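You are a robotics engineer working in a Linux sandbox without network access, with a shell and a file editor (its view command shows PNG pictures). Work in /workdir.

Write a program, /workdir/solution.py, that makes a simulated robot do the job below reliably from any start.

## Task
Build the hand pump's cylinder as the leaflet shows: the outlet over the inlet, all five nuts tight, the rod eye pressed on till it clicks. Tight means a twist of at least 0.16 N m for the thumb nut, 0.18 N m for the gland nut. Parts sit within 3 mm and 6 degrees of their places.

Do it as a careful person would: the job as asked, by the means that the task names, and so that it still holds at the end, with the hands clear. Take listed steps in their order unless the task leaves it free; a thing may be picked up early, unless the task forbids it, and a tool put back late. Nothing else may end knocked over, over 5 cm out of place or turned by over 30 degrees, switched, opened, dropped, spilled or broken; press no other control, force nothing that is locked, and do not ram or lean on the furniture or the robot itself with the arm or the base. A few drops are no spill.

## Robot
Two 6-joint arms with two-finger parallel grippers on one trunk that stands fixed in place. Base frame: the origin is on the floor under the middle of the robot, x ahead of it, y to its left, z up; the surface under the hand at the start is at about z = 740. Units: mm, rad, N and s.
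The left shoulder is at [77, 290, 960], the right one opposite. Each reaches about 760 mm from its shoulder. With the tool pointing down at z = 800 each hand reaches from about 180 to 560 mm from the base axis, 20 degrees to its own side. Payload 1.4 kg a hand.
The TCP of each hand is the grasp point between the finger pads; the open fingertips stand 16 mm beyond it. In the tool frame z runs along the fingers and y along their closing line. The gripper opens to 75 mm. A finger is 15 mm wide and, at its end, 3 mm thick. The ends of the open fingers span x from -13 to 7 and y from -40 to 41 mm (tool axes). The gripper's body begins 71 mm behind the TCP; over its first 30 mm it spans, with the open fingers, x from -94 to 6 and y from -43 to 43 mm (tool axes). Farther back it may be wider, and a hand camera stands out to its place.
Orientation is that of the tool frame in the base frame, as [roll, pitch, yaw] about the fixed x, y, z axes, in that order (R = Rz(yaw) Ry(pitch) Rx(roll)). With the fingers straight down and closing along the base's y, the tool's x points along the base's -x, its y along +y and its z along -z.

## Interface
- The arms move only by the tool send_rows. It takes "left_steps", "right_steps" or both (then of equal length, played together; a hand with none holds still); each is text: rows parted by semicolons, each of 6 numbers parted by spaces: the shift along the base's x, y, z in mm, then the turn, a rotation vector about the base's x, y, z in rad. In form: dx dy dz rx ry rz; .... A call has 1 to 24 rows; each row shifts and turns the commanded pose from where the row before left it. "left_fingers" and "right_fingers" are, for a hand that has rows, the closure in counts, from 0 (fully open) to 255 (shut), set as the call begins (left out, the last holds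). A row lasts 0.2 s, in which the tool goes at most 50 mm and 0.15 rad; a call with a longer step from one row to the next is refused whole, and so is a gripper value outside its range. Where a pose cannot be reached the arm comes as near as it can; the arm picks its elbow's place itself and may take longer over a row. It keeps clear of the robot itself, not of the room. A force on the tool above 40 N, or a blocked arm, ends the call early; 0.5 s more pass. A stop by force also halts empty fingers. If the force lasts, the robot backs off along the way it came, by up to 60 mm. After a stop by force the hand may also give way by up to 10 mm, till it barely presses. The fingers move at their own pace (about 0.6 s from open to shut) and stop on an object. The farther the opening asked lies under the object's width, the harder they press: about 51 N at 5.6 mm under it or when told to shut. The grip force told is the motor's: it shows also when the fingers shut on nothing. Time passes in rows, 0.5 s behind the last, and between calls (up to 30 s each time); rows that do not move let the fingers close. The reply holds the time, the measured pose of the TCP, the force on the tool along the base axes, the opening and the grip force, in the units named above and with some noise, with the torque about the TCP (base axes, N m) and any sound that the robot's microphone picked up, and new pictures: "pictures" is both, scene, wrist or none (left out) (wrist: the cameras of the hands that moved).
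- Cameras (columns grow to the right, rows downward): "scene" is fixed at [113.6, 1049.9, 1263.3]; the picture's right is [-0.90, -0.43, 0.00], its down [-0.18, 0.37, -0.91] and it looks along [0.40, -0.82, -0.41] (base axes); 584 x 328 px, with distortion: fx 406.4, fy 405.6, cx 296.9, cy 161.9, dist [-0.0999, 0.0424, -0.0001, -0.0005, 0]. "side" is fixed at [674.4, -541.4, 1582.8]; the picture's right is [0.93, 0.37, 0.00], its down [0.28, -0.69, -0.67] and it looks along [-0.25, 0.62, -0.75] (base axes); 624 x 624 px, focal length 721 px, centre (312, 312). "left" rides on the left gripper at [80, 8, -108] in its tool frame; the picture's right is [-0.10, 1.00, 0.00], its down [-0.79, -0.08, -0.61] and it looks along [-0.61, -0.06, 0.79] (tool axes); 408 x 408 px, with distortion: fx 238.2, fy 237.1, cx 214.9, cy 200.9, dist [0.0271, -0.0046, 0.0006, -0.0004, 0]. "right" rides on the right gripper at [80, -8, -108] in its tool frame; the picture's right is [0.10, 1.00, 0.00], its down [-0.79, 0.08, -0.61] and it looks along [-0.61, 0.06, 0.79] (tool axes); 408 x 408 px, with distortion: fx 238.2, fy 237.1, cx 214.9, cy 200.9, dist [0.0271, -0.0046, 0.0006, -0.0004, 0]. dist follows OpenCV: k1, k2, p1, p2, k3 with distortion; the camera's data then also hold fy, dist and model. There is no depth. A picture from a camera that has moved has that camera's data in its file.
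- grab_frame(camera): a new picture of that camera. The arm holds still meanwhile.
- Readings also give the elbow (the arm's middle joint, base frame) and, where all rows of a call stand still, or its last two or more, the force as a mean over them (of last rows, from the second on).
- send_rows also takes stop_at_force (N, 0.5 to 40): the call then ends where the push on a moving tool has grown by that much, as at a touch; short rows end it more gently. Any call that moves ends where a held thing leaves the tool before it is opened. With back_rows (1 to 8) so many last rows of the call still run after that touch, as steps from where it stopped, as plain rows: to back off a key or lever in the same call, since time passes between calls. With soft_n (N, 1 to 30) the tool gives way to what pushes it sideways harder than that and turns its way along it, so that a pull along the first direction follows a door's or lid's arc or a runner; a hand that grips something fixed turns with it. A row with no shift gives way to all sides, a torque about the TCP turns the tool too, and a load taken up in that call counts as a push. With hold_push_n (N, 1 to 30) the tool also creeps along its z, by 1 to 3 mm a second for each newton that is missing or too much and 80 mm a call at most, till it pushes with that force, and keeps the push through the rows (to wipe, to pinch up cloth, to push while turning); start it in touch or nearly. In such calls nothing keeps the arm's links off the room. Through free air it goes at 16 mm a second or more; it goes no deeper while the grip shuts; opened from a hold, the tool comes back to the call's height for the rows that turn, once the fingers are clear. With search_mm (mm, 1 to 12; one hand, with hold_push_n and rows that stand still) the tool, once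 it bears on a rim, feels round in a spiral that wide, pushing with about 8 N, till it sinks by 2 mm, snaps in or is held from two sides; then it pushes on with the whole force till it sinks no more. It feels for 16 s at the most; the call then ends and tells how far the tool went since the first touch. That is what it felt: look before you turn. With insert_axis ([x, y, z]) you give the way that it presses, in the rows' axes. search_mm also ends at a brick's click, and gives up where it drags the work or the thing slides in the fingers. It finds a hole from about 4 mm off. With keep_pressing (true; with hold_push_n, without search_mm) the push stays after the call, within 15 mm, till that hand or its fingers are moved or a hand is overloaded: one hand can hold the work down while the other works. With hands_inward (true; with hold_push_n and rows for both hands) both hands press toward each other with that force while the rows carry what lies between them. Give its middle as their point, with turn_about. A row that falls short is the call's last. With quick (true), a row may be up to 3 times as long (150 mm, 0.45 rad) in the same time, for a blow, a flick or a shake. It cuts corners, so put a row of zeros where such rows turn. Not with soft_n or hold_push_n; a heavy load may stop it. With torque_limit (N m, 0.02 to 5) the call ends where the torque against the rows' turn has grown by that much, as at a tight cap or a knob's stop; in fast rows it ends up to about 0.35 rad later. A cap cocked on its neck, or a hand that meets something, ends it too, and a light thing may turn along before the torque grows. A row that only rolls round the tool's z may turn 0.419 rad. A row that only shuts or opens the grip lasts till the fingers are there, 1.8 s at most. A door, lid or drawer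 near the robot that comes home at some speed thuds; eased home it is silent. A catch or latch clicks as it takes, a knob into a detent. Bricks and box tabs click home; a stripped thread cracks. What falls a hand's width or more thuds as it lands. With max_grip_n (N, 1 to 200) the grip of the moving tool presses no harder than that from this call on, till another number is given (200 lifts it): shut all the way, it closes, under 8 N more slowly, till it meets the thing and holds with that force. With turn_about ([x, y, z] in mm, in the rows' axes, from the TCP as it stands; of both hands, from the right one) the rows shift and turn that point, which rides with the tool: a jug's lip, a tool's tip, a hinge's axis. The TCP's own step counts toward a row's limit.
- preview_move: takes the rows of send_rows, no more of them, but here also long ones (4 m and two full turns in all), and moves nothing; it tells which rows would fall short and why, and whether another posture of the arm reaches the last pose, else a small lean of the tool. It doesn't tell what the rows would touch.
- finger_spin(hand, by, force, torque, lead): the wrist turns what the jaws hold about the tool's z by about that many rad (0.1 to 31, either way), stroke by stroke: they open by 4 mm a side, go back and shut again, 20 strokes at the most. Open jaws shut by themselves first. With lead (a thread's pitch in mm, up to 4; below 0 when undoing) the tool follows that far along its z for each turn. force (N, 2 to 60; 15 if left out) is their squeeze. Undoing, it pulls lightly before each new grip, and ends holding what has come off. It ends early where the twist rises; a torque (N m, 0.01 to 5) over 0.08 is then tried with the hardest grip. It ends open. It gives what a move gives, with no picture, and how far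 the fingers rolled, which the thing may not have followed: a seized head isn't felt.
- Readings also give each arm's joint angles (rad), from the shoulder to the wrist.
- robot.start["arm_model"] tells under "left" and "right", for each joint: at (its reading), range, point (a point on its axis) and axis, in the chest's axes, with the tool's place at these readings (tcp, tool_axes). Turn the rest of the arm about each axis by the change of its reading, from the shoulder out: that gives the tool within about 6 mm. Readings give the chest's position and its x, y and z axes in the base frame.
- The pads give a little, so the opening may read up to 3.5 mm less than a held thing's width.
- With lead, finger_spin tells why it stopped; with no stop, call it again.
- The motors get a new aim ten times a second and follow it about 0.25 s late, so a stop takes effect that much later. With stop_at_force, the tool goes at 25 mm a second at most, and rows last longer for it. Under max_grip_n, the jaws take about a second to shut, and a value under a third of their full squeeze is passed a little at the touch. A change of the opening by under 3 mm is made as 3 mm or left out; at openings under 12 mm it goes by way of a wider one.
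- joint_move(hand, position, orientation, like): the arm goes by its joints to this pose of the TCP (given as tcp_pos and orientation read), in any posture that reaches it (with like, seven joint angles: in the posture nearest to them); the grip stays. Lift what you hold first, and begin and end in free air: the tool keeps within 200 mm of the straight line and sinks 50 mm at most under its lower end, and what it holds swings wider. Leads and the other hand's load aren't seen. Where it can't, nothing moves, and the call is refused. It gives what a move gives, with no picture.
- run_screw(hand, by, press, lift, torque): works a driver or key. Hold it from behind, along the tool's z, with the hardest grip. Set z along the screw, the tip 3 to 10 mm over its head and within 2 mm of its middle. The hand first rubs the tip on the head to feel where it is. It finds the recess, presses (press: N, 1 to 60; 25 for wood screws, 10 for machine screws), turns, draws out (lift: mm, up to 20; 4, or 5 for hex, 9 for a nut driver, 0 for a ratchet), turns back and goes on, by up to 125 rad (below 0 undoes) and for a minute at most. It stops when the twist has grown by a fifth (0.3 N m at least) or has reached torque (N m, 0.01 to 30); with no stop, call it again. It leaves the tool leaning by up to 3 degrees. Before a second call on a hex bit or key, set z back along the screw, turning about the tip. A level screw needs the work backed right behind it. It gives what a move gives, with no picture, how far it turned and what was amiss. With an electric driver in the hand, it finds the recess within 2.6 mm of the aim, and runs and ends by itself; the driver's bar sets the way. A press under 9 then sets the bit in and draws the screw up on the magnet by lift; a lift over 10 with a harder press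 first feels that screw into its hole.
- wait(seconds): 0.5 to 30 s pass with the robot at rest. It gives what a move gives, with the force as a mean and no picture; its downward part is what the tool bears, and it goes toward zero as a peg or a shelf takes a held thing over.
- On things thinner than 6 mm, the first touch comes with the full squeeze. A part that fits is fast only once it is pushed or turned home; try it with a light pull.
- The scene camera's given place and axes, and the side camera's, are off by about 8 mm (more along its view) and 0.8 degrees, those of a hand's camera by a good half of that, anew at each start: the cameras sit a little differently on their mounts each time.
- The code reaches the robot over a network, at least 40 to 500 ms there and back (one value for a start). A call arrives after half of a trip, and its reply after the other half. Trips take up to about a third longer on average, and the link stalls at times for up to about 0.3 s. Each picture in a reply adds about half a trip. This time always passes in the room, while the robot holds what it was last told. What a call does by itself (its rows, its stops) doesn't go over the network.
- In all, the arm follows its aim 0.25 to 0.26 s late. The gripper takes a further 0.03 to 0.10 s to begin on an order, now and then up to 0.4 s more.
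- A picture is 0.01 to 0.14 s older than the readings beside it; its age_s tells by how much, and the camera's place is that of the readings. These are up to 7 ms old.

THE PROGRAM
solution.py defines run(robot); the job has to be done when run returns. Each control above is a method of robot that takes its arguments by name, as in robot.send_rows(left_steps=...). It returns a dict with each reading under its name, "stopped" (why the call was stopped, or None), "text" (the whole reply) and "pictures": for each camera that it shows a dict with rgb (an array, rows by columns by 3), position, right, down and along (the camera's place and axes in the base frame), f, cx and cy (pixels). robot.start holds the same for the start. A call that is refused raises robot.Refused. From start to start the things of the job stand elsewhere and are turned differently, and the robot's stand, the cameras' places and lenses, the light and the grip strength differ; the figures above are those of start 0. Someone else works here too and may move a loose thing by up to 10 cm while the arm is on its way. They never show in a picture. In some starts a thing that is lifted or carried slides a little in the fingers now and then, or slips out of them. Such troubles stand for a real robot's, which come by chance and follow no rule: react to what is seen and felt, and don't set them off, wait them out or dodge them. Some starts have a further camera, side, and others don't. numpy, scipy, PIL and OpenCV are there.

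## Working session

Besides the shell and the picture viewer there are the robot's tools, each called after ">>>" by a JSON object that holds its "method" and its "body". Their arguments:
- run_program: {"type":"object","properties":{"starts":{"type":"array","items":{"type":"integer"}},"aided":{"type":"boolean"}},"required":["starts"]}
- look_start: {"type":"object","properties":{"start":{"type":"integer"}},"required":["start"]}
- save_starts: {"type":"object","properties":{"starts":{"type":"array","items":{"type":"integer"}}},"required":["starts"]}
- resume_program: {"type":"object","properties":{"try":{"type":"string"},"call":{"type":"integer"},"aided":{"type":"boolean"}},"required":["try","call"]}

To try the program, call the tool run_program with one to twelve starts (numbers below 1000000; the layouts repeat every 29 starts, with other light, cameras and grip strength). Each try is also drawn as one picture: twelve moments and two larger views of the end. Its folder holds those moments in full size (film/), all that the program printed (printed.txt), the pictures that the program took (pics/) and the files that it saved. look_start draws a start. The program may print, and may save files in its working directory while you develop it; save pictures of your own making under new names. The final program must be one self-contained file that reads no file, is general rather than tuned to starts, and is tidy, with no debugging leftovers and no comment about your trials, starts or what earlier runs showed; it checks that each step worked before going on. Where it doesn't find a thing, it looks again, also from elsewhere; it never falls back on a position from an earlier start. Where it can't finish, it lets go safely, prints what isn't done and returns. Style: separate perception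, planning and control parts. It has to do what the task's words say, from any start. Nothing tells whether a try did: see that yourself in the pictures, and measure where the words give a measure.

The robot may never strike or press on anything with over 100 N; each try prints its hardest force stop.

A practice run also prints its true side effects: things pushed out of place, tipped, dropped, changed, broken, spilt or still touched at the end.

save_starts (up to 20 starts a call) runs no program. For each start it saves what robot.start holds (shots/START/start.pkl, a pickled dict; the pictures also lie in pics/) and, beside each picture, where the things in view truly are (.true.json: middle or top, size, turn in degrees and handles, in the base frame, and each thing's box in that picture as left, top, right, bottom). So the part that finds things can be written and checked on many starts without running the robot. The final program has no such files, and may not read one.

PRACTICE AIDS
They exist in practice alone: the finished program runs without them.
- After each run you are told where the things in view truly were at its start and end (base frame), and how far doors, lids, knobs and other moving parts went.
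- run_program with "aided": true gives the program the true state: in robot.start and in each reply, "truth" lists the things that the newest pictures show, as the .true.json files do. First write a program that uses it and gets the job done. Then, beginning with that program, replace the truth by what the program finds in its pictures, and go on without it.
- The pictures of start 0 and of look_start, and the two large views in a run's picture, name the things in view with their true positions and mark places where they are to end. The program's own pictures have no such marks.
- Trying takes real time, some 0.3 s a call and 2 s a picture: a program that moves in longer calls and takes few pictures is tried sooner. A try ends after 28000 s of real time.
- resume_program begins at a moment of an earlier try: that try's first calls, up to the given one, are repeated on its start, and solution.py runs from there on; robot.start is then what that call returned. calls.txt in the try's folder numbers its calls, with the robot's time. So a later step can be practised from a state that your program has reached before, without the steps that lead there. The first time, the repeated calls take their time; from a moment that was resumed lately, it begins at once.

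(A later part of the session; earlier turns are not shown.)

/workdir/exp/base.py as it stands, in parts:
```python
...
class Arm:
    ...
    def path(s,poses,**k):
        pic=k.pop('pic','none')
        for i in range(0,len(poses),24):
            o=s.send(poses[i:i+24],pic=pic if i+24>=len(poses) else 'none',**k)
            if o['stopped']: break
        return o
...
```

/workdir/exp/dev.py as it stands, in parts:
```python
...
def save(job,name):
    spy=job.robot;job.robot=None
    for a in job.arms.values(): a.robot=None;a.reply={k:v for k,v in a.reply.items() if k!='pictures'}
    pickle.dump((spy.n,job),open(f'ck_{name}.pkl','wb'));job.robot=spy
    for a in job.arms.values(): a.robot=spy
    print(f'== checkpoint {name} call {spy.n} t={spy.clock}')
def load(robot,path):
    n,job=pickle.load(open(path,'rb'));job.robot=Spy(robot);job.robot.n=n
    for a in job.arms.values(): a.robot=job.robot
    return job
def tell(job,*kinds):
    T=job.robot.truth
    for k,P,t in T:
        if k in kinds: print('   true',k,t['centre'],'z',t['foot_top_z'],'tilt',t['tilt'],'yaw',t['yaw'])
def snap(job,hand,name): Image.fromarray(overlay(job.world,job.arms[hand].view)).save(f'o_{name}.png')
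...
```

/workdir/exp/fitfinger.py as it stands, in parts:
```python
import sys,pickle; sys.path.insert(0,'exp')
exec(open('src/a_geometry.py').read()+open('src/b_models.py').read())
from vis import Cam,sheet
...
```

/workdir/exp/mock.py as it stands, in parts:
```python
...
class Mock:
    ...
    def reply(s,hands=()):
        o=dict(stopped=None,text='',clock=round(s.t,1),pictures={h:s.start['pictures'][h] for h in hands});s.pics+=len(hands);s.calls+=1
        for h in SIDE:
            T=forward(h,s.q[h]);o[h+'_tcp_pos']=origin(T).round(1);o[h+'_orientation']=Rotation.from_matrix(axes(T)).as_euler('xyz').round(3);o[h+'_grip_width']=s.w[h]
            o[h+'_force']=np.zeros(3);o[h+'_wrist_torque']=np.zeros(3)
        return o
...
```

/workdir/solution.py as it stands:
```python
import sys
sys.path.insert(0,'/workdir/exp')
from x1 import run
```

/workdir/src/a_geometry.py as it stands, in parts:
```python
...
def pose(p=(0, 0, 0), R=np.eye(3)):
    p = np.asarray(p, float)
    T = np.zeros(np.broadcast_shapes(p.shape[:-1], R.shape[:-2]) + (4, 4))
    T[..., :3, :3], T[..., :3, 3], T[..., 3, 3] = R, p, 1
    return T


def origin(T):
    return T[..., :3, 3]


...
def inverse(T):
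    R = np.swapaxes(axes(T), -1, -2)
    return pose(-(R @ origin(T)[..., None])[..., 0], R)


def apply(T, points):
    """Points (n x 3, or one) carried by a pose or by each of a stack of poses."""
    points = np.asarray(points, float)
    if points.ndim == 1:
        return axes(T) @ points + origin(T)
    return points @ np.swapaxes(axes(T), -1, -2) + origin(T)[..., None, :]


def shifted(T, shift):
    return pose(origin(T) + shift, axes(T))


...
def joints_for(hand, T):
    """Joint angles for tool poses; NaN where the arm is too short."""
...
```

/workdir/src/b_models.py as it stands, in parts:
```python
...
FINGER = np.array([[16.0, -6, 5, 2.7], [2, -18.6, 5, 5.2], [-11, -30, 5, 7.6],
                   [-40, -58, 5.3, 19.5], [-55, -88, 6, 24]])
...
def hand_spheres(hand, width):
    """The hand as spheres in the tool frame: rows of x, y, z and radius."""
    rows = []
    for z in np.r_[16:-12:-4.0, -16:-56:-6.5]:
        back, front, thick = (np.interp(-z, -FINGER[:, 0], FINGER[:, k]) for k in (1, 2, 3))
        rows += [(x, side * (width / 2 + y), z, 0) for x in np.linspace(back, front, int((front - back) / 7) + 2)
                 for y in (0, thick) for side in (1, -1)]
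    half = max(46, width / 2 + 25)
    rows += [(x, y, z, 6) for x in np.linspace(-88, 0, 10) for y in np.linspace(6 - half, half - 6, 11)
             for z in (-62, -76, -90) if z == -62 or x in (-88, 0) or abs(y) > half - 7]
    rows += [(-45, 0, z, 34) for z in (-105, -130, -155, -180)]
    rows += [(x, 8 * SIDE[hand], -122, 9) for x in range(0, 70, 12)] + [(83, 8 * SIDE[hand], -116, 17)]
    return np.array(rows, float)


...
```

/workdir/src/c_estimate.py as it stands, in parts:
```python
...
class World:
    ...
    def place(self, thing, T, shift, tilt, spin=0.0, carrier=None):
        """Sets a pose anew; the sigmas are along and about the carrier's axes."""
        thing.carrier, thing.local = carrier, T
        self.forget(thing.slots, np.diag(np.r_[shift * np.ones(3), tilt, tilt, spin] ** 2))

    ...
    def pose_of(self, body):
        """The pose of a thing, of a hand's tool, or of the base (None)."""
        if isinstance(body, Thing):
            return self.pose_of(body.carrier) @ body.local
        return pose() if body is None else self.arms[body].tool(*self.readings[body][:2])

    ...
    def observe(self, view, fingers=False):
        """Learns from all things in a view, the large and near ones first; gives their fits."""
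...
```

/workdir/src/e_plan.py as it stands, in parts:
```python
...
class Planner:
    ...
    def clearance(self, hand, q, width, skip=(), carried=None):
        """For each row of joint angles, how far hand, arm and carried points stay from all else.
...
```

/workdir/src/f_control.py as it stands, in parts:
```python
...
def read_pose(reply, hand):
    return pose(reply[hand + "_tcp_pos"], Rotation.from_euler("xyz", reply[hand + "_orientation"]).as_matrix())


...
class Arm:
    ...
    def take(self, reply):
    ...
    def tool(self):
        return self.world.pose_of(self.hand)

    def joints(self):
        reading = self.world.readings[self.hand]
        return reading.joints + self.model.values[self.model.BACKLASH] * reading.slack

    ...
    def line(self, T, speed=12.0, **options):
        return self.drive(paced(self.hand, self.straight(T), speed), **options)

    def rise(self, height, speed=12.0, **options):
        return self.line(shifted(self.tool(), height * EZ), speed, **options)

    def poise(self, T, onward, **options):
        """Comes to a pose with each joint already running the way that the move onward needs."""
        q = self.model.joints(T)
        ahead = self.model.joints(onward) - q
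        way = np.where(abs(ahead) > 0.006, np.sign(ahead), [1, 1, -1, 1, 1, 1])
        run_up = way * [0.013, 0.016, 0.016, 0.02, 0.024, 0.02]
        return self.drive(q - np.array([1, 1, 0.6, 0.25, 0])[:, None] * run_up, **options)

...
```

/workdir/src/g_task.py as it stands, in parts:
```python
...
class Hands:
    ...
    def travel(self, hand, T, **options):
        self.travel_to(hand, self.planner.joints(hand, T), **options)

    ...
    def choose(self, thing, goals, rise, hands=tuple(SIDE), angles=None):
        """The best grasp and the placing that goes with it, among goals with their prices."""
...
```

```bash
cd /workdir && cat src/e_plan.py src/f_control.py
```

```text
# ======================================================================================
# Planning: clearance, paths and grasps
# ======================================================================================

# How a part is taken: the point between the pads (y > 0: by its wall), its width there, how far
# the fingertips go past that point, the squeeze, and the angles between its axis and the fingers.
Grip = namedtuple("Grip", "point width depth squeeze angles")
UP_TO_50 = (0, 10, 20, 30, 38, 44, 50)
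GRIPS = {
    "ball": Grip((0, 0, 9.3), 19, 4.5, 25, UP_TO_50),
    "barrel seal": Grip((0, 25.7, 2), 5.4, 3.0, 15, UP_TO_50),
    "barrel": Grip((0, 0, 108), 54, 7, 25, (20, 30, 40, 50, 60, 70, 80)),
    "piston": Grip((0, 0, 135), 10, 10, 50, (10, 20, 30, 40, 50, 60, 70)),
    "disc": Grip((0, 0, 2), 38, 3.0, 12, UP_TO_50),
    "head": Grip((0, 0, 28.5), 20, 8, 60, UP_TO_50),
    "thumb nut": Grip((0, 0, 9.5), 22, 5.5, 35, UP_TO_50),
    "gland seal": Grip((0, 0, 2.5), 20, 2.5, 12, UP_TO_50),
    "gland nut": Grip((0, 0, 10), 29, 6.5, 35, UP_TO_50),
    "buffer": Grip((0, 0, 5.5), 24, 3.5, 18, UP_TO_50),
    "eye": Grip((0, 0, 9), 18, 6, 50, UP_TO_50),
}
AZIMUTHS = np.radians(np.arange(-180, 180, 10.0))
TRUNK = block((-200, 125), (-380, 380), (0, 965))
JOINT_MARGIN = 0.035  # kept from the limits, for the commands that lead the joints
TRAVEL_MARGIN = 12.0

Grasp = namedtuple("Grasp", "hand tool hold opening cost")  # hold: the part's pose in the tool frame


class NoWay(Exception):
    """A step cannot be planned or did not work."""


def link_spheres(hand, q):
    """Spheres along the arm's links, for each row of joint angles."""
    points = chain(hand, q)[0]
    t = np.linspace(0, 1, 6)[:, None]
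    centres = np.concatenate([points[..., a, None, :] * (1 - t) + points[..., a + 1, None, :] * t
                              for a in (2, 3)], -2)
    return centres, np.full(centres.shape[-2], 45.0)


class Planner:
    """Works on the world's model alone; it moves nothing."""

    def __init__(self, world):
        self.world, self.random = world, np.random.default_rng(1)
        self.fixtures = []  # solids in the base frame, such as the leaflet
        self.table = None  # the outline of the table's top

    def joints(self, hand, T):
        return self.world.arms[hand].joints(T)

    def obstacle_distance(self, points, skip):
        distance = np.min([points[:, 2] - TABLE] + [solid.distance(points) for solid in self.fixtures], 0)
        for thing in self.world.things:
            if thing not in skip:
                T = self.world.pose_of(thing)
                extent = apply(T, thing.surface)
                near = ((points > extent.min(0) - 45) & (points < extent.max(0) + 45)).all(1).nonzero()[0]
                local = apply(inverse(T), points[near])
                distance[near] = np.min([distance[near]] + [s.distance(local) for s in thing.shapes], 0)
        return distance

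    def robot_distance(self, hand, centres, radii):
        """The least distance of spheres from the trunk and from the other arm, less a safety gap."""
        other = next(name for name in SIDE if name != hand)
        parts = link_spheres(other, self.world.readings[other].joints)[0]
        palm = apply(self.world.pose_of(other), [[0, 0, -10], [-44, 0, -70], [40, 0, -115], [-44, 0, -140]])
        gaps = norm(centres[..., None, :] - np.vstack([parts, palm])).min(-1) - 85
        trunk = TRUNK.distance(centres.reshape(-1, 3)).reshape(gaps.shape)
        return (np.minimum(gaps, trunk) - radii).min(-1)

    def clearance(self, hand, q, width, skip=(), carried=None):
        """For each row of joint angles, how far hand, arm and carried points stay from all else.

        The fingertips may come close to what lies under them.
        """
        q = np.atleast_2d(q)
        spheres, tools = hand_spheres(hand, width), self.world.arms[hand].tool(q)
        skip = list(skip) + self.world.held_by(hand)
        if carried is not None:
            spheres = np.vstack([spheres, np.c_[carried, np.zeros(len(carried))]])
        links, link_radii = link_spheres(hand, q)
        centres = np.concatenate([apply(tools, spheres[:, :3]), links], 1)
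        radii = np.r_[spheres[:, 3], link_radii]
        gaps = self.obstacle_distance(centres.reshape(-1, 3), skip).reshape(len(q), -1) - radii
        tips = np.flatnonzero(spheres[:, 2] > 5)
        raised = self.obstacle_distance(centres[:, tips].reshape(-1, 3) + 6 * EZ, skip).reshape(len(q), -1)
        gaps[:, tips] = np.where(gaps[:, tips] > 0.2, raised, gaps[:, tips] - 0.2)
        coarse = np.r_[0, np.flatnonzero(radii > 15)]
        return np.minimum(gaps.min(1), self.robot_distance(hand, centres[:, coarse], radii[coarse]))

    def carried(self, hand):
        held = self.world.held_by(hand)
        return apply(held[0].local, held[0].surface) if held else None

    def route(self, hand, start, goal, width):
        """Joint angles to pass through from start to goal, clear of everything."""
        carried = self.carried(hand)
        ends = np.minimum(self.clearance(hand, [start, goal], width, carried=carried) - 1, TRAVEL_MARGIN)

        def sweep(a, b):
            return abs(b - a) @ [500, 450, 400, 250, 220, 70]

        def is_clear(a, b):
            q = a + np.linspace(0, 1, 2 + int(sweep(a, b) / 18))[:, None] * (b - a)
            needed = np.minimum(np.minimum(ends[0] + 0.05 * sweep(start, q), ends[1] + 0.05 * sweep(goal, q)),
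                                TRAVEL_MARGIN)
            return (self.clearance(hand, q, width, carried=carried) >= needed).all()

        nodes, known = np.array([start, goal]), {}
        for scatter in (0.0, 0.12, 0.25, 0.4, 0.6):
            if scatter:
                t = self.random.choice([0, 0, 0.3, 0.5, 0.7, 1, 1], (60, 1))
                new = start + t * (goal - start) + scatter * self.random.normal([0, -0.8, 0, 0, 0, 0], 0.7, (60, 6))
                new = new[joint_room(new) > JOINT_MARGIN]
                nodes = np.vstack([nodes, new[self.clearance(hand, new, width, carried=carried) > 20][:20]])
            lengths = sweep(nodes[:, None], nodes[None]) + 40
            for _ in range(60):
                for (i, j), clear in known.items():
                    lengths[i, j] = lengths[j, i] = lengths[i, j] if clear else np.inf
                before = shortest_path(lengths, indices=1, return_predecessors=True)[1]
                if before[0] < 0:
                    break
                order = [0]
                while order[-1] != 1:
                    order.append(before[order[-1]])
                for leg in zip(order, order[1:]):
                    if leg not in known:
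                        known[leg] = is_clear(*nodes[list(leg)])
                    if not known[leg]:
                        break
                else:
                    return nodes[order]
        raise NoWay(f"no clear path for the {hand} arm")

    def column_cost(self, hand, tools, rise, width, skip=(), least=1.5):
        """The cost of coming straight down to each tool pose from so far above; infinite if it cannot."""
        q = self.joints(hand, shifted(tools[:, None], np.array([0, 0.15, 0.45, 1])[:, None] * rise * EZ))
        room, cost = joint_room(q).min(1), np.full(len(tools), np.inf)
        able = np.flatnonzero(room > JOINT_MARGIN)
        if len(able):
            gap = self.clearance(hand, q[able].reshape(-1, 6), width, skip).reshape(len(able), -1).min(1)
            awkward = 0.5 * abs(q[able, 0, 4] - np.pi / 2) + 0.15 * abs(q[able, 0, 5])
            price = 3 * np.exp(-room[able] / 0.06) + 6 * np.exp(-np.maximum(gap, 0) / 3.5) + awkward
            cost[able] = np.where(gap > least, price, np.inf)
        return cost

    def floor_under(self, point):
        """The height of the table or of the board at a point."""
        local = apply(inverse(self.world.pose_of(self.world.the("board"))), point)
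        return TABLE + BOARD_TOP * (abs(local[..., :2]) < [115, 95]).all(-1)

    def grasps(self, hand, thing, angles, T=None, skip=()):
        """The ways to take a thing (as it lies, or at T) with the fingers at these angles to its axis."""
        grip, T = GRIPS[thing.kind], self.world.pose_of(thing) if T is None else T
        level = np.arctan2(T[2, 1], T[2, 0]) if T[2, 2] < 0.99 else 0.0
        azimuth, angle = (a.ravel() for a in np.meshgrid(AZIMUTHS + level, np.radians(angles)))
        R = axes(T) @ tool_axes(azimuth, angle)
        points = apply(T, about(EZ, azimuth) @ np.array(grip.point, float))
        usable = (R[:, 2, 2] < -0.1) & (abs(R[:, 2, 1]) < 0.2)
        R, points = R[usable], points[usable]
        along = -0.5 - np.clip(R[:, 2, 0] / 0.5, -1, 1) * (4 if grip.depth < 4 else 1.5)
        corner = np.minimum(*((x - along) * R[:, 2, 0] for x in FINGER[0, 1:3])) - 3 * abs(R[:, 2, 1])
        depth = np.minimum(grip.depth, (points[:, 2] + corner - self.floor_under(points) - 0.8) / -R[:, 2, 2])
        tools = pose(points, R) @ pose(np.c_[-along, 0 * along, depth - 16])
        found = []
        for spare, price in ((14, 0.0), (7, 0.7)):
            opening = min(grip.width + spare, 75)
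            cost = self.column_cost(hand, tools, 35, opening, [thing, *skip]) + price + 0.6 * (1 + R[:, 2, 2])
            found += [Grasp(hand, tools[i], inverse(tools[i]) @ T, opening, cost[i])
                      for i in np.flatnonzero(np.isfinite(cost) & (depth > 0))]
        return sorted(found, key=lambda grasp: grasp.cost)

    def placings(self, kind, hold, goal):
        """The tool poses that put a held part at the goal, or as good as there."""
        if kind == "ball":
            centre = apply(hold, SHAPES[kind][0].centre)
            R = tool_axes(AZIMUTHS[:, None], np.radians([-10, 0, 15, 30])).reshape(-1, 3, 3)
            return pose(apply(goal, SHAPES[kind][0].centre), R) @ pose(-centre)
        spins = np.zeros(1) if kind == "head" and goal[2, 3] > TABLE + 20 else AZIMUTHS
        return pose(origin(goal), about(EZ, spins) @ axes(goal)) @ inverse(hold)


# ======================================================================================
# Control: moving a soft arm whose joints stick
# ======================================================================================

STIFFNESS = np.array([80.0, 80.0, 80.0, 40.0, 10.0, 10.0])  # N m per rad between command and reading
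SHAKE = np.array([0.009, 0.026, 0.024, 0.018, 0.018, 0.017])  # just enough to free each joint


def read_pose(reply, hand):
    return pose(reply[hand + "_tcp_pos"], Rotation.from_euler("xyz", reply[hand + "_orientation"]).as_matrix())


def row_lengths(hand, q, speed, spin):
    """How many rows each step of a joint path takes at so many mm and rad a row."""
    T = forward(hand, q)
    turns = turn_vector(axes(T[1:]) @ np.swapaxes(axes(T[:-1]), -1, -2))
    return np.maximum(norm(np.diff(origin(T), axis=0)) / speed, norm(turns) / spin)


def paced(hand, corners, speed, spin=0.125):
    """One set of joint angles a row along a path, easing out at its end."""
    q = np.vstack([np.linspace(a, b, 6, endpoint=False) for a, b in zip(corners, corners[1:])] + [corners[-1]])
    done = np.r_[0, np.cumsum(np.maximum(row_lengths(hand, q, speed, spin), norm(np.diff(q, axis=0)) / 0.2) + 1e-9)]
    left, step = [0.0], min(1.0, 2.5 / speed)
    while left[-1] + step < done[-1]:
        left.append(left[-1] + step)
        step = min(1.0, 2.5 * step)
    return np.stack([np.interp(done[-1] - np.array(left[::-1]), done, joint) for joint in q.T], -1)


class Arm:
    """Drives one arm. Each command leads the wanted joint angles by the friction learnt so far."""

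    def __init__(self, robot, world, hand):
        self.robot, self.world, self.hand, self.model = robot, world, hand, world.arms[hand]
        self.lead = np.array([[-6, -22, -18, -13, -13, -13], [6, 17, 15, 13, 13, 13]]) / 1000
        self.way, self.aim, self.view = np.ones(6), read_pose(robot.start, hand), None
        self.take(robot.start)

    def take(self, reply):
        measured = read_pose(reply, self.hand)
        if "commanded pose is now the measured" in reply.get("text", ""):
            self.aim = measured
        q = joints_for(self.hand, measured)
        self.lag = np.nan_to_num(joints_for(self.hand, self.aim) - q)
        self.reply, self.width = reply, reply[self.hand + "_grip_width"]
        reading = Reading(q, np.tanh(self.lag / 0.005), self.width)
        self.world.note(self.hand, reading)
        if self.hand in (reply.get("pictures") or {}):
            self.view = View(self.hand, reply["pictures"][self.hand], reading)

    def tool(self):
        return self.world.pose_of(self.hand)

    def joints(self):
        reading = self.world.readings[self.hand]
        return reading.joints + self.model.values[self.model.BACKLASH] * reading.slack

    def send(self, commands, opening=None, look=False, **options):
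        """Sends joint commands, one a row; gives why the robot stopped, if it did."""
        commands = np.clip(commands, JOINT_LOW, JOINT_HIGH)
        commands[:, 2] = np.maximum(commands[:, 2], 0.3)
        poses = [self.aim]
        for T in forward(self.hand, commands):
            step = motion_between(poses[-1], T)
            count = 1 + int(max(norm(step[:3]) / 49, norm(step[3:]) / 0.148))
            poses += list(nudged(poses[-1], np.arange(1, count + 1)[:, None] / count * step))
        if opening is not None:
            options[self.hand + "_fingers"] = int(np.clip(round(255 * (1 - opening / 75)), 0, 255))
        for first in range(1, len(poses), 24):
            rows, aim = [], self.aim
            for T in poses[first:first + 24]:
                step = motion_between(aim, T)  # the robot keeps 0.1 mm and 0.01 degree of each step
                step = np.r_[step[:3].round(1), np.radians(np.degrees(step[3:]).round(2))]
                rows.append(" ".join(f"{value:.7f}" for value in step))
                aim = nudged(aim, step)
            pictures = "wrist" if look and first + 24 >= len(poses) else "none"
            reply = self.robot.send_rows(**{self.hand + "_steps": ";".join(rows)}, pictures=pictures, **options)
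            self.aim = aim
            self.take(reply)
            if reply["stopped"]:
                return reply["stopped"]
        return None

    def led(self, path):
        """The commands for a joint path, and how far each joint has run since it last reversed."""
        way, furthest, run, commands = self.way, self.joints(), np.zeros(6), []
        for q in path:
            ahead = (q - furthest) * way
            reverses = ahead < -0.002
            run = np.where(reverses, -ahead, run + np.maximum(ahead, 0))
            way, furthest = np.where(reverses, -way, way), np.where(reverses | (ahead > 0), q, furthest)
            lead = np.where(way > 0, self.lead[1], self.lead[0])
            commands.append(q + lead - self.model.values[self.model.BACKLASH] * way)
        self.way = way
        return np.array(commands), run

    def drive(self, path, free=True, look=False, **options):
        """Runs along a joint path. Where the way is free, the joints' lag teaches the friction."""
        commands, run = self.led(path)
        stopped = self.send(np.vstack([commands] + [commands[-1:]] * look), look=look, **options)
        if free and not stopped:
            side, joint = (self.way > 0).astype(int), np.arange(6)
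            surprise = np.clip(self.lag - self.lead[side, joint], -0.012, 0.012)
            self.lead[side, joint] += 0.4 * surprise * (run > 0.012)
        return stopped

    def straight(self, T, start=None):
        """The joint angles along the straight line to a pose."""
        start = self.tool() if start is None else start
        motion = motion_between(start, T)
        steps = np.linspace(0, 1, 2 + int(norm(motion[:3]) / 8 + norm(motion[3:]) / 0.08))
        q = self.model.joints(nudged(start, steps[:, None] * motion))
        if np.isnan(q).any() or joint_room(q[-1]) < -0.03:
            raise NoWay(f"a straight move of the {self.hand} arm leaves its reach")
        return q

    def line(self, T, speed=12.0, **options):
        return self.drive(paced(self.hand, self.straight(T), speed), **options)

    def rise(self, height, speed=12.0, **options):
        return self.line(shifted(self.tool(), height * EZ), speed, **options)

    def poise(self, T, onward, **options):
        """Comes to a pose with each joint already running the way that the move onward needs."""
        q = self.model.joints(T)
        ahead = self.model.joints(onward) - q
        way = np.where(abs(ahead) > 0.006, np.sign(ahead), [1, 1, -1, 1, 1, 1])
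        run_up = way * [0.013, 0.016, 0.016, 0.02, 0.024, 0.02]
        return self.drive(q - np.array([1, 1, 0.6, 0.25, 0])[:, None] * run_up, **options)

    def set_grip(self, opening, squeeze=None, look=False):
        options = {} if squeeze is None else {"max_grip_n": squeeze}
        self.send(joints_for(self.hand, self.aim)[None], opening, look, **options)

    def look(self):
        """A picture from where the hand is, learnt from; gives the fits."""
        self.send(joints_for(self.hand, self.aim)[None], look=True)
        return self.world.observe(self.view)

    def press(self, poses, force, shake=0.0, **options):
        """Commands poses, one a row, with a force added, and shakes the joints so that they yield."""
        q = self.model.joints(np.asarray(poses))
        push = jacobian(self.hand, q[-1])[:3].T @ force / 1000 / STIFFNESS
        swing = (-1.0) ** np.arange(len(q))[:, None] * np.minimum(1, np.arange(len(q))[::-1] / 3)[:, None]
        self.way = np.where(push != 0, np.sign(push), self.way)
        return self.send(q + push + self.lead.mean(0) + shake * swing * SHAKE * [1, 1, -1, 1, 1, 1], **options)
```

```bash
cd /workdir && cat src/g_task.py exp/dev.py exp/x1.py exp/lib.py exp/mock.py shim.sh
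```

```text
# ======================================================================================
# The task
# ======================================================================================

HOVER = 32.0


class Hands:
    """Taking, carrying and letting go, with either arm."""

    def __init__(self, robot):
        self.robot, self.world = robot, World(MOUNTS)
        self.planner = Planner(self.world)
        self.arms = {hand: Arm(robot, self.world, hand) for hand in SIDE}

    def travel_to(self, hand, q, **options):
        arm = self.arms[hand]
        corners = self.planner.route(hand, arm.joints(), q, max(arm.width, options.get("opening") or 0))
        stopped = arm.drive(paced(hand, corners, 38.0), **options)
        if stopped:
            raise NoWay(f"the {hand} arm was stopped on its way: {stopped}")

    def travel(self, hand, T, **options):
        self.travel_to(hand, self.planner.joints(hand, T), **options)

    def park(self, hand):
        point = arm_base(hand) + about(EZ, 0.35 * SIDE[hand]) @ [200, 0, 10]
        self.travel(hand, pose(point, tool_axes(0.35 * SIDE[hand])))

    def descend(self, arm, goal, start, tolerance, speed=6.0):
        """Comes down to goal() from so far above, and again from nearby until it is there."""
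        for attempt in range(3):
            arm.poise(shifted(goal(), start * EZ), goal())
            arm.line(goal(), speed)
            miss = origin(arm.tool()) - origin(goal())
            if max(norm(miss[:2]), miss[2]) < tolerance * (1 + attempt / 2) or attempt == 2:
                return miss
            arm.rise(start)

    def take(self, thing, grasp):
        arm, world, grip = self.arms[grasp.hand], self.world, GRIPS[thing.kind]

        def goal():
            return world.pose_of(thing) @ inverse(grasp.hold)

        world.loosen(thing, [1.5, 1.5, 0])
        self.travel(grasp.hand, shifted(goal(), HOVER * EZ), opening=grasp.opening, look=True)
        fit = world.observe(arm.view, fingers=True)[thing]
        print("  hover", thing.kind, fit and (fit.quality.round(2), fit.surprise.round(1)))
        miss = self.descend(arm, goal, 22, 1.6)
        hold = inverse(arm.tool()) @ world.pose_of(thing)
        arm.set_grip(0, grip.squeeze)
        print("  miss", miss, "width", arm.width)
        axis = unit(hold[:3, 2] * [1, 0, 1])
        hold = pose(origin(hold), turn_between(hold[:3, 2], axis) @ axes(hold))
        hold[1, 3] = grasp.hold[1, 3]
        world.place(thing, hold, [0.7, 0.4, 0.6], 0.012, 0.012, carrier=grasp.hand)
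        arm.rise(HOVER, 8.0, look=True)
        fit = world.observe(arm.view)[thing]
        print("  held", fit and (fit.quality.round(2), fit.surprise.round(1)), motion_between(hold, thing.local), arm.width)

    def choose(self, thing, goals, rise, hands=tuple(SIDE), angles=None):
        """The best grasp and the placing that goes with it, among goals with their prices."""
        best, grip = (np.inf, None, None), GRIPS[thing.kind]
        for hand in hands:
            seen = set()
            for grasp in self.planner.grasps(hand, thing, angles or grip.angles):
                key = (grasp.hold[:3, 2 if thing.kind != "head" else 0] * 20).round().tobytes(), round(grasp.hold[2, 2], 2)
                if key in seen or grasp.cost > best[0]:
                    continue
                seen.add(key)
                for goal, price in goals:
                    tools = self.planner.placings(thing.kind, grasp.hold, goal)
                    cost = self.planner.column_cost(hand, tools, rise - goal[2, 3], grip.width + 5, [thing])
                    cost += grasp.cost + price
                    if cost.min() < best[0]:
                        best = cost.min(), grasp, tools[cost.argmin()] @ grasp.hold
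        return best

from lib import *
import lib
class Spy:
    """counts calls, logs replies, reports unusual text"""
    def __init__(s,robot): s.r=robot;s.start=robot.start;s.n=0;s.Refused=robot.Refused;s.truth=[];s.clock=0
    def __getattr__(s,name):
        f=getattr(s.r,name)
        def call(**k):
            o=f(**k);s.n+=1;s.clock=o.get('clock',s.clock)
            if o.get('truth'): s.truth=true_things(o['truth'])
            extra=[l for l in o['text'].split('\n') if l and not l.startswith(('left_','right_','chest','clock','stops so','left joints allow','right joints allow','truth'))]
            if extra: print(f'[{s.n}]',' | '.join(extra)[:330])
            return o
        return call
def save(job,name):
    spy=job.robot;job.robot=None
    for a in job.arms.values(): a.robot=None;a.reply={k:v for k,v in a.reply.items() if k!='pictures'}
    pickle.dump((spy.n,job),open(f'ck_{name}.pkl','wb'));job.robot=spy
    for a in job.arms.values(): a.robot=spy
    print(f'== checkpoint {name} call {spy.n} t={spy.clock}')
def load(robot,path):
    n,job=pickle.load(open(path,'rb'));job.robot=Spy(robot);job.robot.n=n
    for a in job.arms.values(): a.robot=job.robot
    return job
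def tell(job,*kinds):
    T=job.robot.truth
    for k,P,t in T:
        if k in kinds: print('   true',k,t['centre'],'z',t['foot_top_z'],'tilt',t['tilt'],'yaw',t['yaw'])
def snap(job,hand,name): Image.fromarray(overlay(job.world,job.arms[hand].view)).save(f'o_{name}.png')
def boot(robot,cls=None):
    spy=Spy(robot);job=(cls or Hands)(spy);W=job.world;rng=np.random.default_rng(0)
    for k,T,t in true_things(robot.start['truth']):
        if t['tilt'] or k=='eye': continue
        W.add(k,T,[1.5,1.5,.3],.002,.02)
    for h in SIDE:
        a=job.arms[h];W.observe(a.view,True);s=SIDE[h]
        for hd,r,z,pitch,roll,lean in [(-.9,300,970,-.2,0,0),(-.5,330,985,.25,.9,0),(-.2,300,960,-.1,-1.2,.2),(.1,290,960,-.3,.3,-.3),(-.6,330,965,0,0,.4),(-.4,300,960,-.2,1.4,0)]:
            p=arm_base(h)*[1,1,0]+about(EZ,hd*s)@[r,0,z];q=job.planner.joints(h,pose(p,about(about(EZ,hd*s)@EX,lean*s)@tool_axes(hd*s,pitch,roll*s)))
            q=np.clip(q,JOINT_LOW+.04,JOINT_HIGH-.04)
            if h=='left' and hd==-.9: job.park('right')
            job.travel_to(h,q,look=True);W.observe(a.view,True)
        job.park(h)
    return job
from dev import *
def drop(job,kind,z0,hands):
    W=job.world;th=W.the(kind);F=W.the('foot')
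    c,g,goal=job.choose(th,[(W.pose_of(F)@pose([0,0,z]),.08*z) for z in range(z0,z0+45,6)],TABLE+180,hands)
    print(kind,c,g.hand,origin(goal),origin(g.hold));a=job.arms[g.hand]
    job.take(th,g);rel=inverse(W.pose_of(F))@goal;tool=lambda:W.pose_of(F)@rel@inverse(th.local)
    up=TABLE+180-goal[2,3]
    job.travel(g.hand,shifted(tool(),up*EZ),look=True);W.observe(a.view)
    a.poise(shifted(tool(),(up-5)*EZ),tool());a.line(shifted(tool(),15*EZ),10,look=True);W.observe(a.view);snap(job,g.hand,kind+'0')
    print(' miss',job.descend(a,tool,15,.8));a.look();tell(job,kind,'foot');print(' est',origin(W.pose_of(th)),origin(W.pose_of(F)))
    save(job,kind.replace(' ','_')+'_held')
    a.set_grip(GRIPS[kind].width+5);W.place(th,pose([0,0,30]),[1,1,15],.01,carrier=F);a.look();tell(job,kind,'foot')
    a.rise(up,look=True);snap(job,g.hand,kind+'1');tell(job,kind,'foot')
def run(robot):
    job=load(robot,'/workdir/runs/011_start26/ck_ball.pkl')
    drop(job,'barrel seal',60,('left','right'));save(job,'seal')
import sys,pickle,glob,time,json,os
for _f in sorted(glob.glob('/workdir/src/*.py')): exec(compile(open(_f).read(),_f,'exec'))
from PIL import Image
np.set_printoptions(precision=2,suppress=True,linewidth=170)
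NAME={'valve ball':'ball','barrel seal':'barrel seal','clear barrel':'barrel','pump piston':'piston','valve disc':'disc','cylinder head':'head','gland seal':'gland seal','rubber buffer':'buffer','thumb nut':'thumb nut','gland nut':'gland nut','rod eye':'eye','cylinder foot':'foot','parts board':'board'}
def true_things(truth):
    out=[]
    for t in truth:
        k=NAME.get(t['name'])
        if not k: continue
        T=pose([*t['centre'][:2],t['foot_top_z'][0]],about(EZ,np.radians(t['yaw'])))
        if k=='board': T[2,3]=740
        if k in('foot','head'): T=T@pose([-12.5,0,0])
        if not any(o[0]==k and norm(origin(o[1])-origin(T))<.1 for o in out): out.append((k,T,t))
    return out
def shot_truth(s): return true_things([t for f in glob.glob(f'/workdir/shots/{s}/pics/*.true.json') for t in json.load(open(f))['things']])
def sheet(ims,cols,name='/workdir/v/a.png'):
    h=max(i.shape[0] for i in ims);w=max(i.shape[1] for i in ims);W=np.zeros((h*((len(ims)+cols-1)//cols),w*cols,3),np.uint8)
    for i,im in enumerate(ims): W[(i//cols)*h:(i//cols)*h+im.shape[0],(i%cols)*w:(i%cols)*w+im.shape[1]]=im
    Image.fromarray(W).save(name)
def overlay(W,v,k=2,gamma=.7,fingers=True):
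    im=cv2.resize((255*(v.rgb/255.)**gamma).astype(np.uint8),None,fx=k,fy=k,interpolation=cv2.INTER_CUBIC);cam=W.camera_of(v)
    for t in W.things+[v.hand]*fingers:
        o=W.outline(v,t.shapes if t!=v.hand else [FingerPair(v.reading.width)],W.pose_of(t),t)
        for u in v.pixels(cam,o.points): cv2.circle(im,tuple((((u+.5)*k-.5)*16).astype(int)),10,(0,255,0),-1,cv2.LINE_AA,4)
    return im
def read_pose(o,h): return pose(o[h+'_tcp_pos'],Rotation.from_euler('xyz',o[h+'_orientation']).as_matrix())
"""kinematic stand-in for the robot; no pictures"""
from lib import *
import lib
class Refused(Exception): pass
class Mock:
    Refused=Refused
    def __init__(s,n):
        s.start=pickle.load(open(f'/workdir/shots/{n}/start.pkl','rb'));s.start['truth']=[t for k,T,t in shot_truth(n)]
        s.aim={h:read_pose(s.start,h) for h in SIDE};s.q={h:joints_for(h,s.aim[h]) for h in SIDE};s.w={h:75. for h in SIDE};s.t=0;s.pics=0;s.calls=0
        s.d=np.array([6,19,16,13,13,13])/1e3;s.held=lambda h:0
    def reply(s,hands=()):
        o=dict(stopped=None,text='',clock=round(s.t,1),pictures={h:s.start['pictures'][h] for h in hands});s.pics+=len(hands);s.calls+=1
        for h in SIDE:
            T=forward(h,s.q[h]);o[h+'_tcp_pos']=origin(T).round(1);o[h+'_orientation']=Rotation.from_matrix(axes(T)).as_euler('xyz').round(3);o[h+'_grip_width']=s.w[h]
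            o[h+'_force']=np.zeros(3);o[h+'_wrist_torque']=np.zeros(3)
        return o
    def send_rows(s,pictures='none',**k):
        hs=[h for h in SIDE if h+'_steps' in k]
        for h in hs:
            rows=np.array([[float(v) for v in r.split()] for r in k[h+'_steps'].split(';')]);f=3 if k.get('quick') else 1
            if len(rows)>24 or not np.isfinite(rows).all() or norm(rows[:,:3]).max()>50*f or norm(rows[:,3:]).max()>.15*f: raise Refused(str(rows))
            for r in rows:
                s.aim[h]=nudged(s.aim[h],r);c=joints_for(h,s.aim[h])
                if not np.isfinite(c).all(): print('OUT OF REACH');continue
                s.q[h]=np.clip(s.q[h],c-s.d,c+s.d)
            if h+'_fingers' in k: s.w[h]=max(75*(1-k[h+'_fingers']/255),s.held(h) if k[h+'_fingers']>250 else 0);s.t+=.8
        s.t+=.2*len(rows)+.8
        return s.reply(hs if pictures!='none' else ())
def blind():
    good=Fit(np.zeros(6),None,None,np.float64(.8),50,np.float64(1))
    World.observe=lambda self,view,fingers=False:{t:good for t in self.things}
    World.measure=lambda self,view,body,least=0:good
    View.__init__=lambda self,hand,picture,reading:self.__dict__.update(hand=hand,reading=reading)
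    import dev;dev.snap=lambda *a:None;dev.save=lambda *a:None
if __name__=='__main__':
    import importlib;blind();m=Mock(int(sys.argv[2]));t=time.time();importlib.import_module(sys.argv[1]).run(m);print('robot time',m.t,'calls',m.calls,'pics',m.pics,'cpu',time.time()-t)
#!/bin/sh
printf "import sys\nsys.path.insert(0,'/workdir/exp')\nfrom $1 import run\n" > /workdir/solution.py
```

```bash
cd /workdir && ls runs runs/012_start26 runs/012_start26/film && tail -30 runs/012_start26/printed.txt | cut -c1-400 && tail -12 runs/012_start26/calls.txt | cut -c1-200
```

```text
runs:
003_start0
004_start0
004_start4
004_start6
005_start0
006_start0
006_start4
007_start0
007_start4
008_start0
009_start0
010_start26
011_start26
012_start26

runs/012_start26:
calls.txt
ck_barrel_seal_held.pkl
ck_seal.pkl
film
film.png
o_barrel seal0.png
o_barrel seal1.png
pics
printed.txt
solution.py

runs/012_start26/film:
00_0s.png
01_16s.png
02_32s.png
03_41s.png
04_59s.png
05_99s.png
06_112s.png
07_127s.png
08_148s.png
09_156s.png
10_173s.png
11_186s.png
barrel seal 10.339559899218834 left [374.68 240.65 842.26] [ -0.5 -25.7  15. ]
  hover barrel seal (np.float64(0.94), np.float64(0.5))
  miss [-0.31 -0.33  1.07] width 5.2
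  held (np.float64(0.89), np.float64(5.4)) [-1.16  0.43 -0.43  0.01  0.   -0.  ] 5.2
 miss [-0.56 -1.55 17.53]
   true barrel seal [374.0, 238.0, 863.0] z [860.0, 866.0] tilt 1 yaw 64.0
   true foot [375.0, 228.0, 824.0] z [740.0, 908.0] tilt 0 yaw -90.0
 est [374.32 238.23 861.4 ] [374.88 240.46 740.21]
== checkpoint barrel_seal_held call 56 t=179.1
[57] left hand out of reach, approached as far as the arm can: row 1 (row 1: the arm can't take that pose from this posture; short by 0.0 mm and 0.052 rad)
   true barrel seal [374.0, 238.0, 780.0] z [764.0, 795.0] tilt 24 yaw 63.0
   true foot [375.0, 228.0, 824.0] z [740.0, 908.0] tilt 0 yaw -90.0
   true barrel seal [374.0, 238.0, 780.0] z [764.0, 795.0] tilt 24 yaw 63.0
   true foot [375.0, 228.0, 824.0] z [740.0, 908.0] tilt 0 yaw -90.0
== checkpoint seal call 59 t=185.9
48 167.1 s send_rows
49 168.6 s send_rows
50 170.1 s send_rows
51 171.8 s send_rows
52 173.4 s send_rows
53 174.9 s send_rows
54 176.6 s send_rows
55 178.2 s send_rows
56 179.1 s send_rows
57 181.8 s send_rows
58 182.8 s send_rows
59 185.9 s send_rows
```

View /workdir/runs/012_start26/o_barrel seal0.png

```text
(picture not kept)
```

View /workdir/start0/pics/000_side.png

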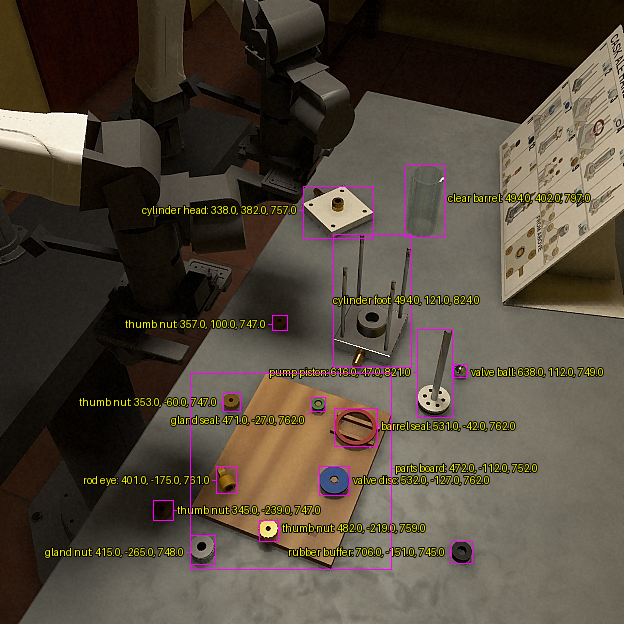

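```bash
cd /workdir && cat > /tmp/a.py <<'E'
import sys;sys.path.insert(0,'exp')
from dev import *
n,job=pickle.load(open('runs/012_start26/ck_barrel_seal_held.pkl','rb'))
a=job.arms['left'];W=job.world
np.set_printoptions(precision=3)
print(a.reply['text'])
print('q',a.joints(),'lag',a.lag,'aim q',joints_for('left',a.aim));print(JOINT_LOW,JOINT_HIGH)
T=a.tool();print(T)
F=W.pose_of(W.the('foot'))
print('rod tops in tool',apply(inverse(T)@F,ROD_PLACES+168*EZ))
print(job.planner.clearance('left',a.joints(),a.width))
print(a.lead)
s=pickle.load(open('shots/26/start.pkl','rb'));print(s['arm_model']['left'])
E
python /tmp/a.py
```

```text
clock: 179.1
left_tcp_pos: [360.4, 257.9, 873.9]
left_orientation: [-3.124, 0.026, -2.622]
left_force: [-3.6, 0.3, 21.2]
left_mean force: [-4.07, 0.74, 22.1]
left_wrist_torque: [0.3, -1.08, 0.07]
left_grip_width: 5.0
left_gripper_force: 17.5
left_joint angles: [0.059, 0.302, 0.0, 1.902, 0.904, 1.571, 0.578]
left_elbow: [159.0, 294.0, 1211.8]
right_tcp_pos: [248.7, -371.1, 970.7]
right_orientation: [-3.14, 0.014, 2.799]
right_force: [2.7, -0.7, 0.7]
right_mean force: [1.71, -0.29, 0.79]
right_wrist_torque: [-0.04, 0.04, 0.01]
right_grip_width: 75.0
right_gripper_force: 0.1
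right_joint angles: [-0.356, -0.113, 0.0, 1.965, 1.274, 1.573, -0.014]
right_elbow: [51.0, -297.1, 1222.0]
left joints allow a turn about the tool's z of: [2.793, -1.396]
chest position: [-0.3, -0.2, 960.3]
chest axes: [[1.0, 0.0, 0.0004], [0.0, 1.0, 0.0002], [-0.0004, -0.0002, 1.0]]
q [0.056 0.301 1.902 0.907 1.568 0.578] lag [ 0.007  0.081  0.058 -0.09   0.024  0.011] aim q [0.066 0.384 1.96  0.816 1.594 0.59 ]
[-2.478 -1.431  0.14  -1.431  0.14  -1.954] [2.914 1.954 2.949 1.431 3.002 1.954]
[[ -0.863  -0.504   0.018 359.968]
 [ -0.504   0.864   0.005 259.064]
 [ -0.018  -0.004  -1.    876.725]
 [  0.      0.      0.      1.   ]]
rod tops in tool [[-16.315 -70.02  -30.939]
 [-50.307 -11.126 -30.581]
 [  8.576  22.866 -31.693]
 [ 42.568 -36.027 -32.051]]
[3.591]
[[-0.007 -0.023 -0.015 -0.043 -0.01  -0.01 ]
 [ 0.01   0.047  0.038  0.011  0.02   0.012]]
{'at': [0.44925, 0.13247, 0.0, 1.53694, 1.47358, 1.55998, 0.44593], 'range': [[-2.58309, 3.01942], [-1.53589, 2.05949], [0.0, 0.0], [0.03491, 3.05433], [-1.53589, 1.53589], [0.03491, 3.10669], [-2.05949, 2.05949]], 'point': [[60.0, 300.0, -40.9], [78.0, 291.3, 0.0], [78.0, 291.3, 0.0], [109.4, 276.1, 261.7], [334.4, 167.7, 297.2], [369.9, 150.6, 223.2], [334.1, 167.4, 187.9]], 'axis': [[0.0, 0.0, -1.0], [0.4343, 0.9008, 0.0], [0.0, 0.0, 0.0], [0.4343, 0.9008, 0.0], [0.4343, 0.9008, 0.0], [0.9008, -0.4343, -0.0015], [0.006, 0.0091, 0.9999]], 'slides': [False, False, False, False, False, False, False], 'tcp': [289.3, 166.4, 57.2], 'tool_axes': [[-1.0, 0.0033, 0.006], [0.0033, 1.0, -0.0091], [-0.006, -0.0091, -0.9999]]}
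```

View /workdir/runs/012_start26/film.png

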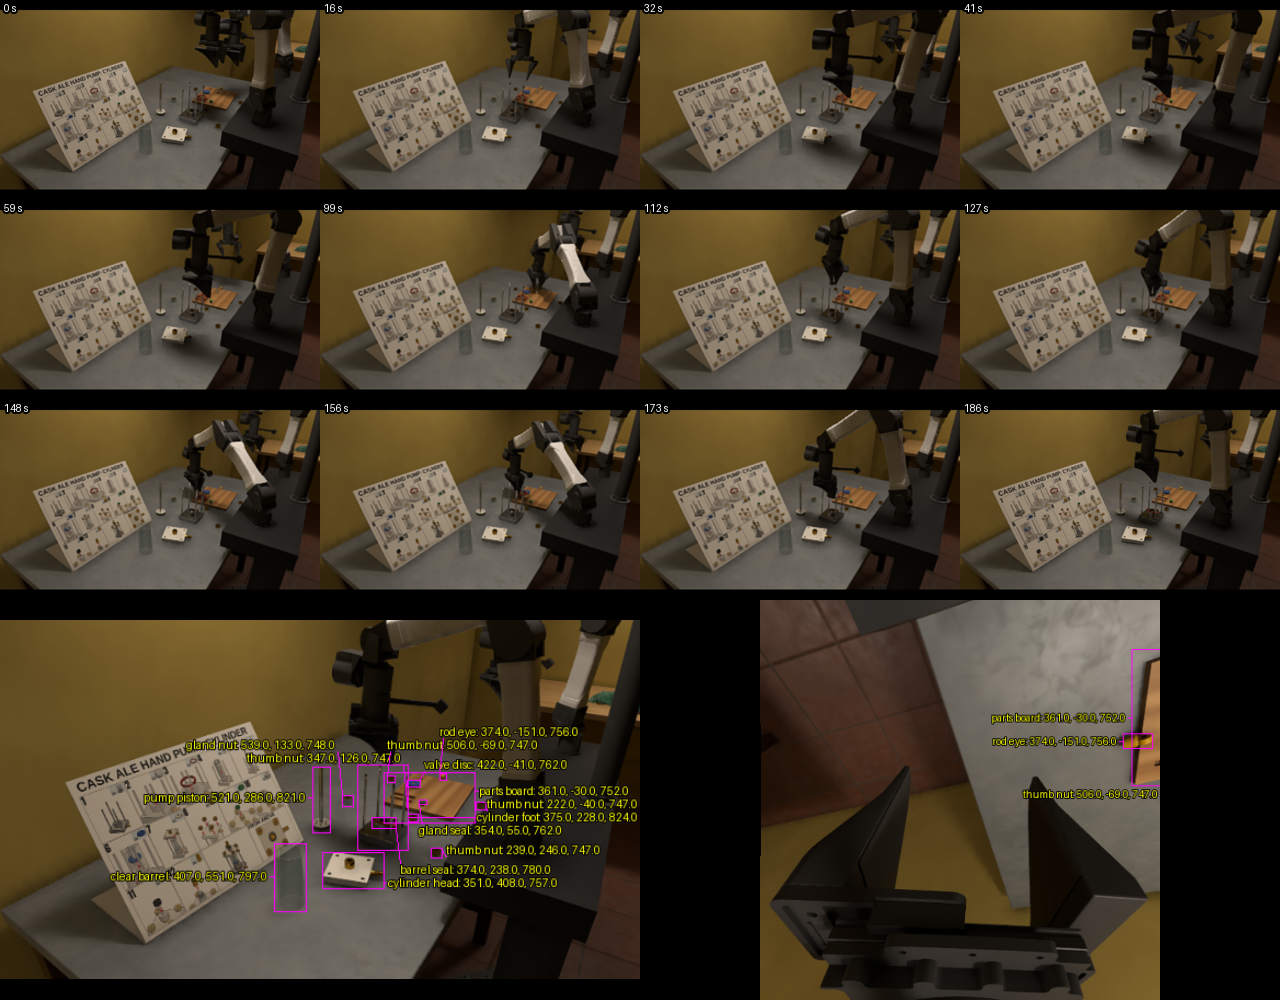

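```bash
cd /workdir && python - <<'E'
import re
s=open('src/b_models.py').read()
old=s[s.index("    rows = []\n    for z in np.r_[16"):s.index("    rows += [(-45, 0, z, 34)")]
new='''    rows = []
    for z in np.r_[16:-12:-4.0, -15:-56:-5.0]:
        back, front, thick = (np.interp(-z, -FINGER[:, 0], FINGER[:, k]) for k in (1, 2, 3))
        xs, ys = np.linspace(back, front, int((front - back) / 5) + 2), np.linspace(0, thick, int(thick / 4.5) + 2)
        rows += [(x, side * (width / 2 + y), z, 0) for x in xs for y in ys for side in (1, -1)
                 if x in (back, front) or y in (0, thick)]
    half = max(46, width / 2 + 25)
    rows += [(x, y, z, 6) for x in np.linspace(-88, 0, 11) for y in np.linspace(6 - half, half - 6, 11)
             for z in (-62, -76, -90) if z == -62 or x in (-88, 0) or abs(y) > half - 7]
'''
open('src/b_models.py','w').write(s.replace(old,new))
s=open('src/f_control.py').read()
s=s.replace('''        if free and not stopped:
            side, joint = (self.way > 0).astype(int), np.arange(6)
            surprise = np.clip(self.lag - self.lead[side, joint], -0.012, 0.012)
            self.lead[side, joint] += 0.4 * surprise * (run > 0.012)
''','''        side, joint = (self.way > 0).astype(int), np.arange(6)
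        surprise = self.lag - self.lead[side, joint]
        if free and not stopped and abs(surprise).max() < 0.02:
            self.lead[side, joint] += 0.4 * np.clip(surprise, -0.008, 0.008) * (run > 0.012)
''')
open('src/f_control.py','w').write(s)
E
cat > exp/x2.py <<'E'
from dev import *
def state(a,tag=''):
    r=a.reply;h=a.hand
    print(f'  {tag} tool',origin(a.tool()),'lag',(a.lag*1e3).round(),'F',np.array(r[h+'_force']),'w',a.width)
def run(robot):
    job=load(robot,'/workdir/runs/012_start26/ck_seal.pkl');W=job.world;F=W.the('foot')
    a=job.arms['left'];a.lead=pickle.load(open('/workdir/runs/011_start26/ck_ball.pkl','rb'))[1].arms['left'].lead;print(a.lead*1e3)
    state(a)
    o=job.robot.preview_move(left_steps='0 0 0 0 0 0');print(o['text'][:600])
    T=read_pose(a.reply,'left')
    o=job.robot.joint_move(hand='left',position=list(origin(T)),orientation=list(a.reply['left_orientation']));a.aim=T;a.take(o);state(a,'jm')
    a.rise(-10);state(a);a.rise(10);state(a)
    th=W.the('barrel');W.place(W.the('barrel seal'),pose([0,0,22.2]),[1,1,15],.01,carrier=F)
    t=time.time();c,g,goal=job.choose(th,[(W.pose_of(F)@pose([0,0,26.2]),0)],TABLE+178,('left',))
    print(c,origin(g.hold),g.hold[:3,2],time.time()-t)
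    job.take(th,g);snap(job,'left','held');rel=inverse(W.pose_of(F))@goal;tool=lambda:W.pose_of(F)@rel@inverse(th.local)
    job.travel('left',shifted(tool(),152*EZ),look=True);print({k.kind:f and f.quality.round(2) for k,f in W.observe(a.view).items()});snap(job,'left','above')
    tell(job,'barrel');print(origin(W.pose_of(th)))
    a.poise(shifted(tool(),145*EZ),tool());a.line(shifted(tool(),45*EZ),10,look=True);print({k.kind:f and f.quality.round(2) for k,f in W.observe(a.view).items()});snap(job,'left','low')
    tell(job,'barrel','barrel seal');print(origin(W.pose_of(th)),origin(W.pose_of(F)));job.rel=rel
    save(job,'barrel_low')
E
./shim.sh x2
```

```text
(no output)
```

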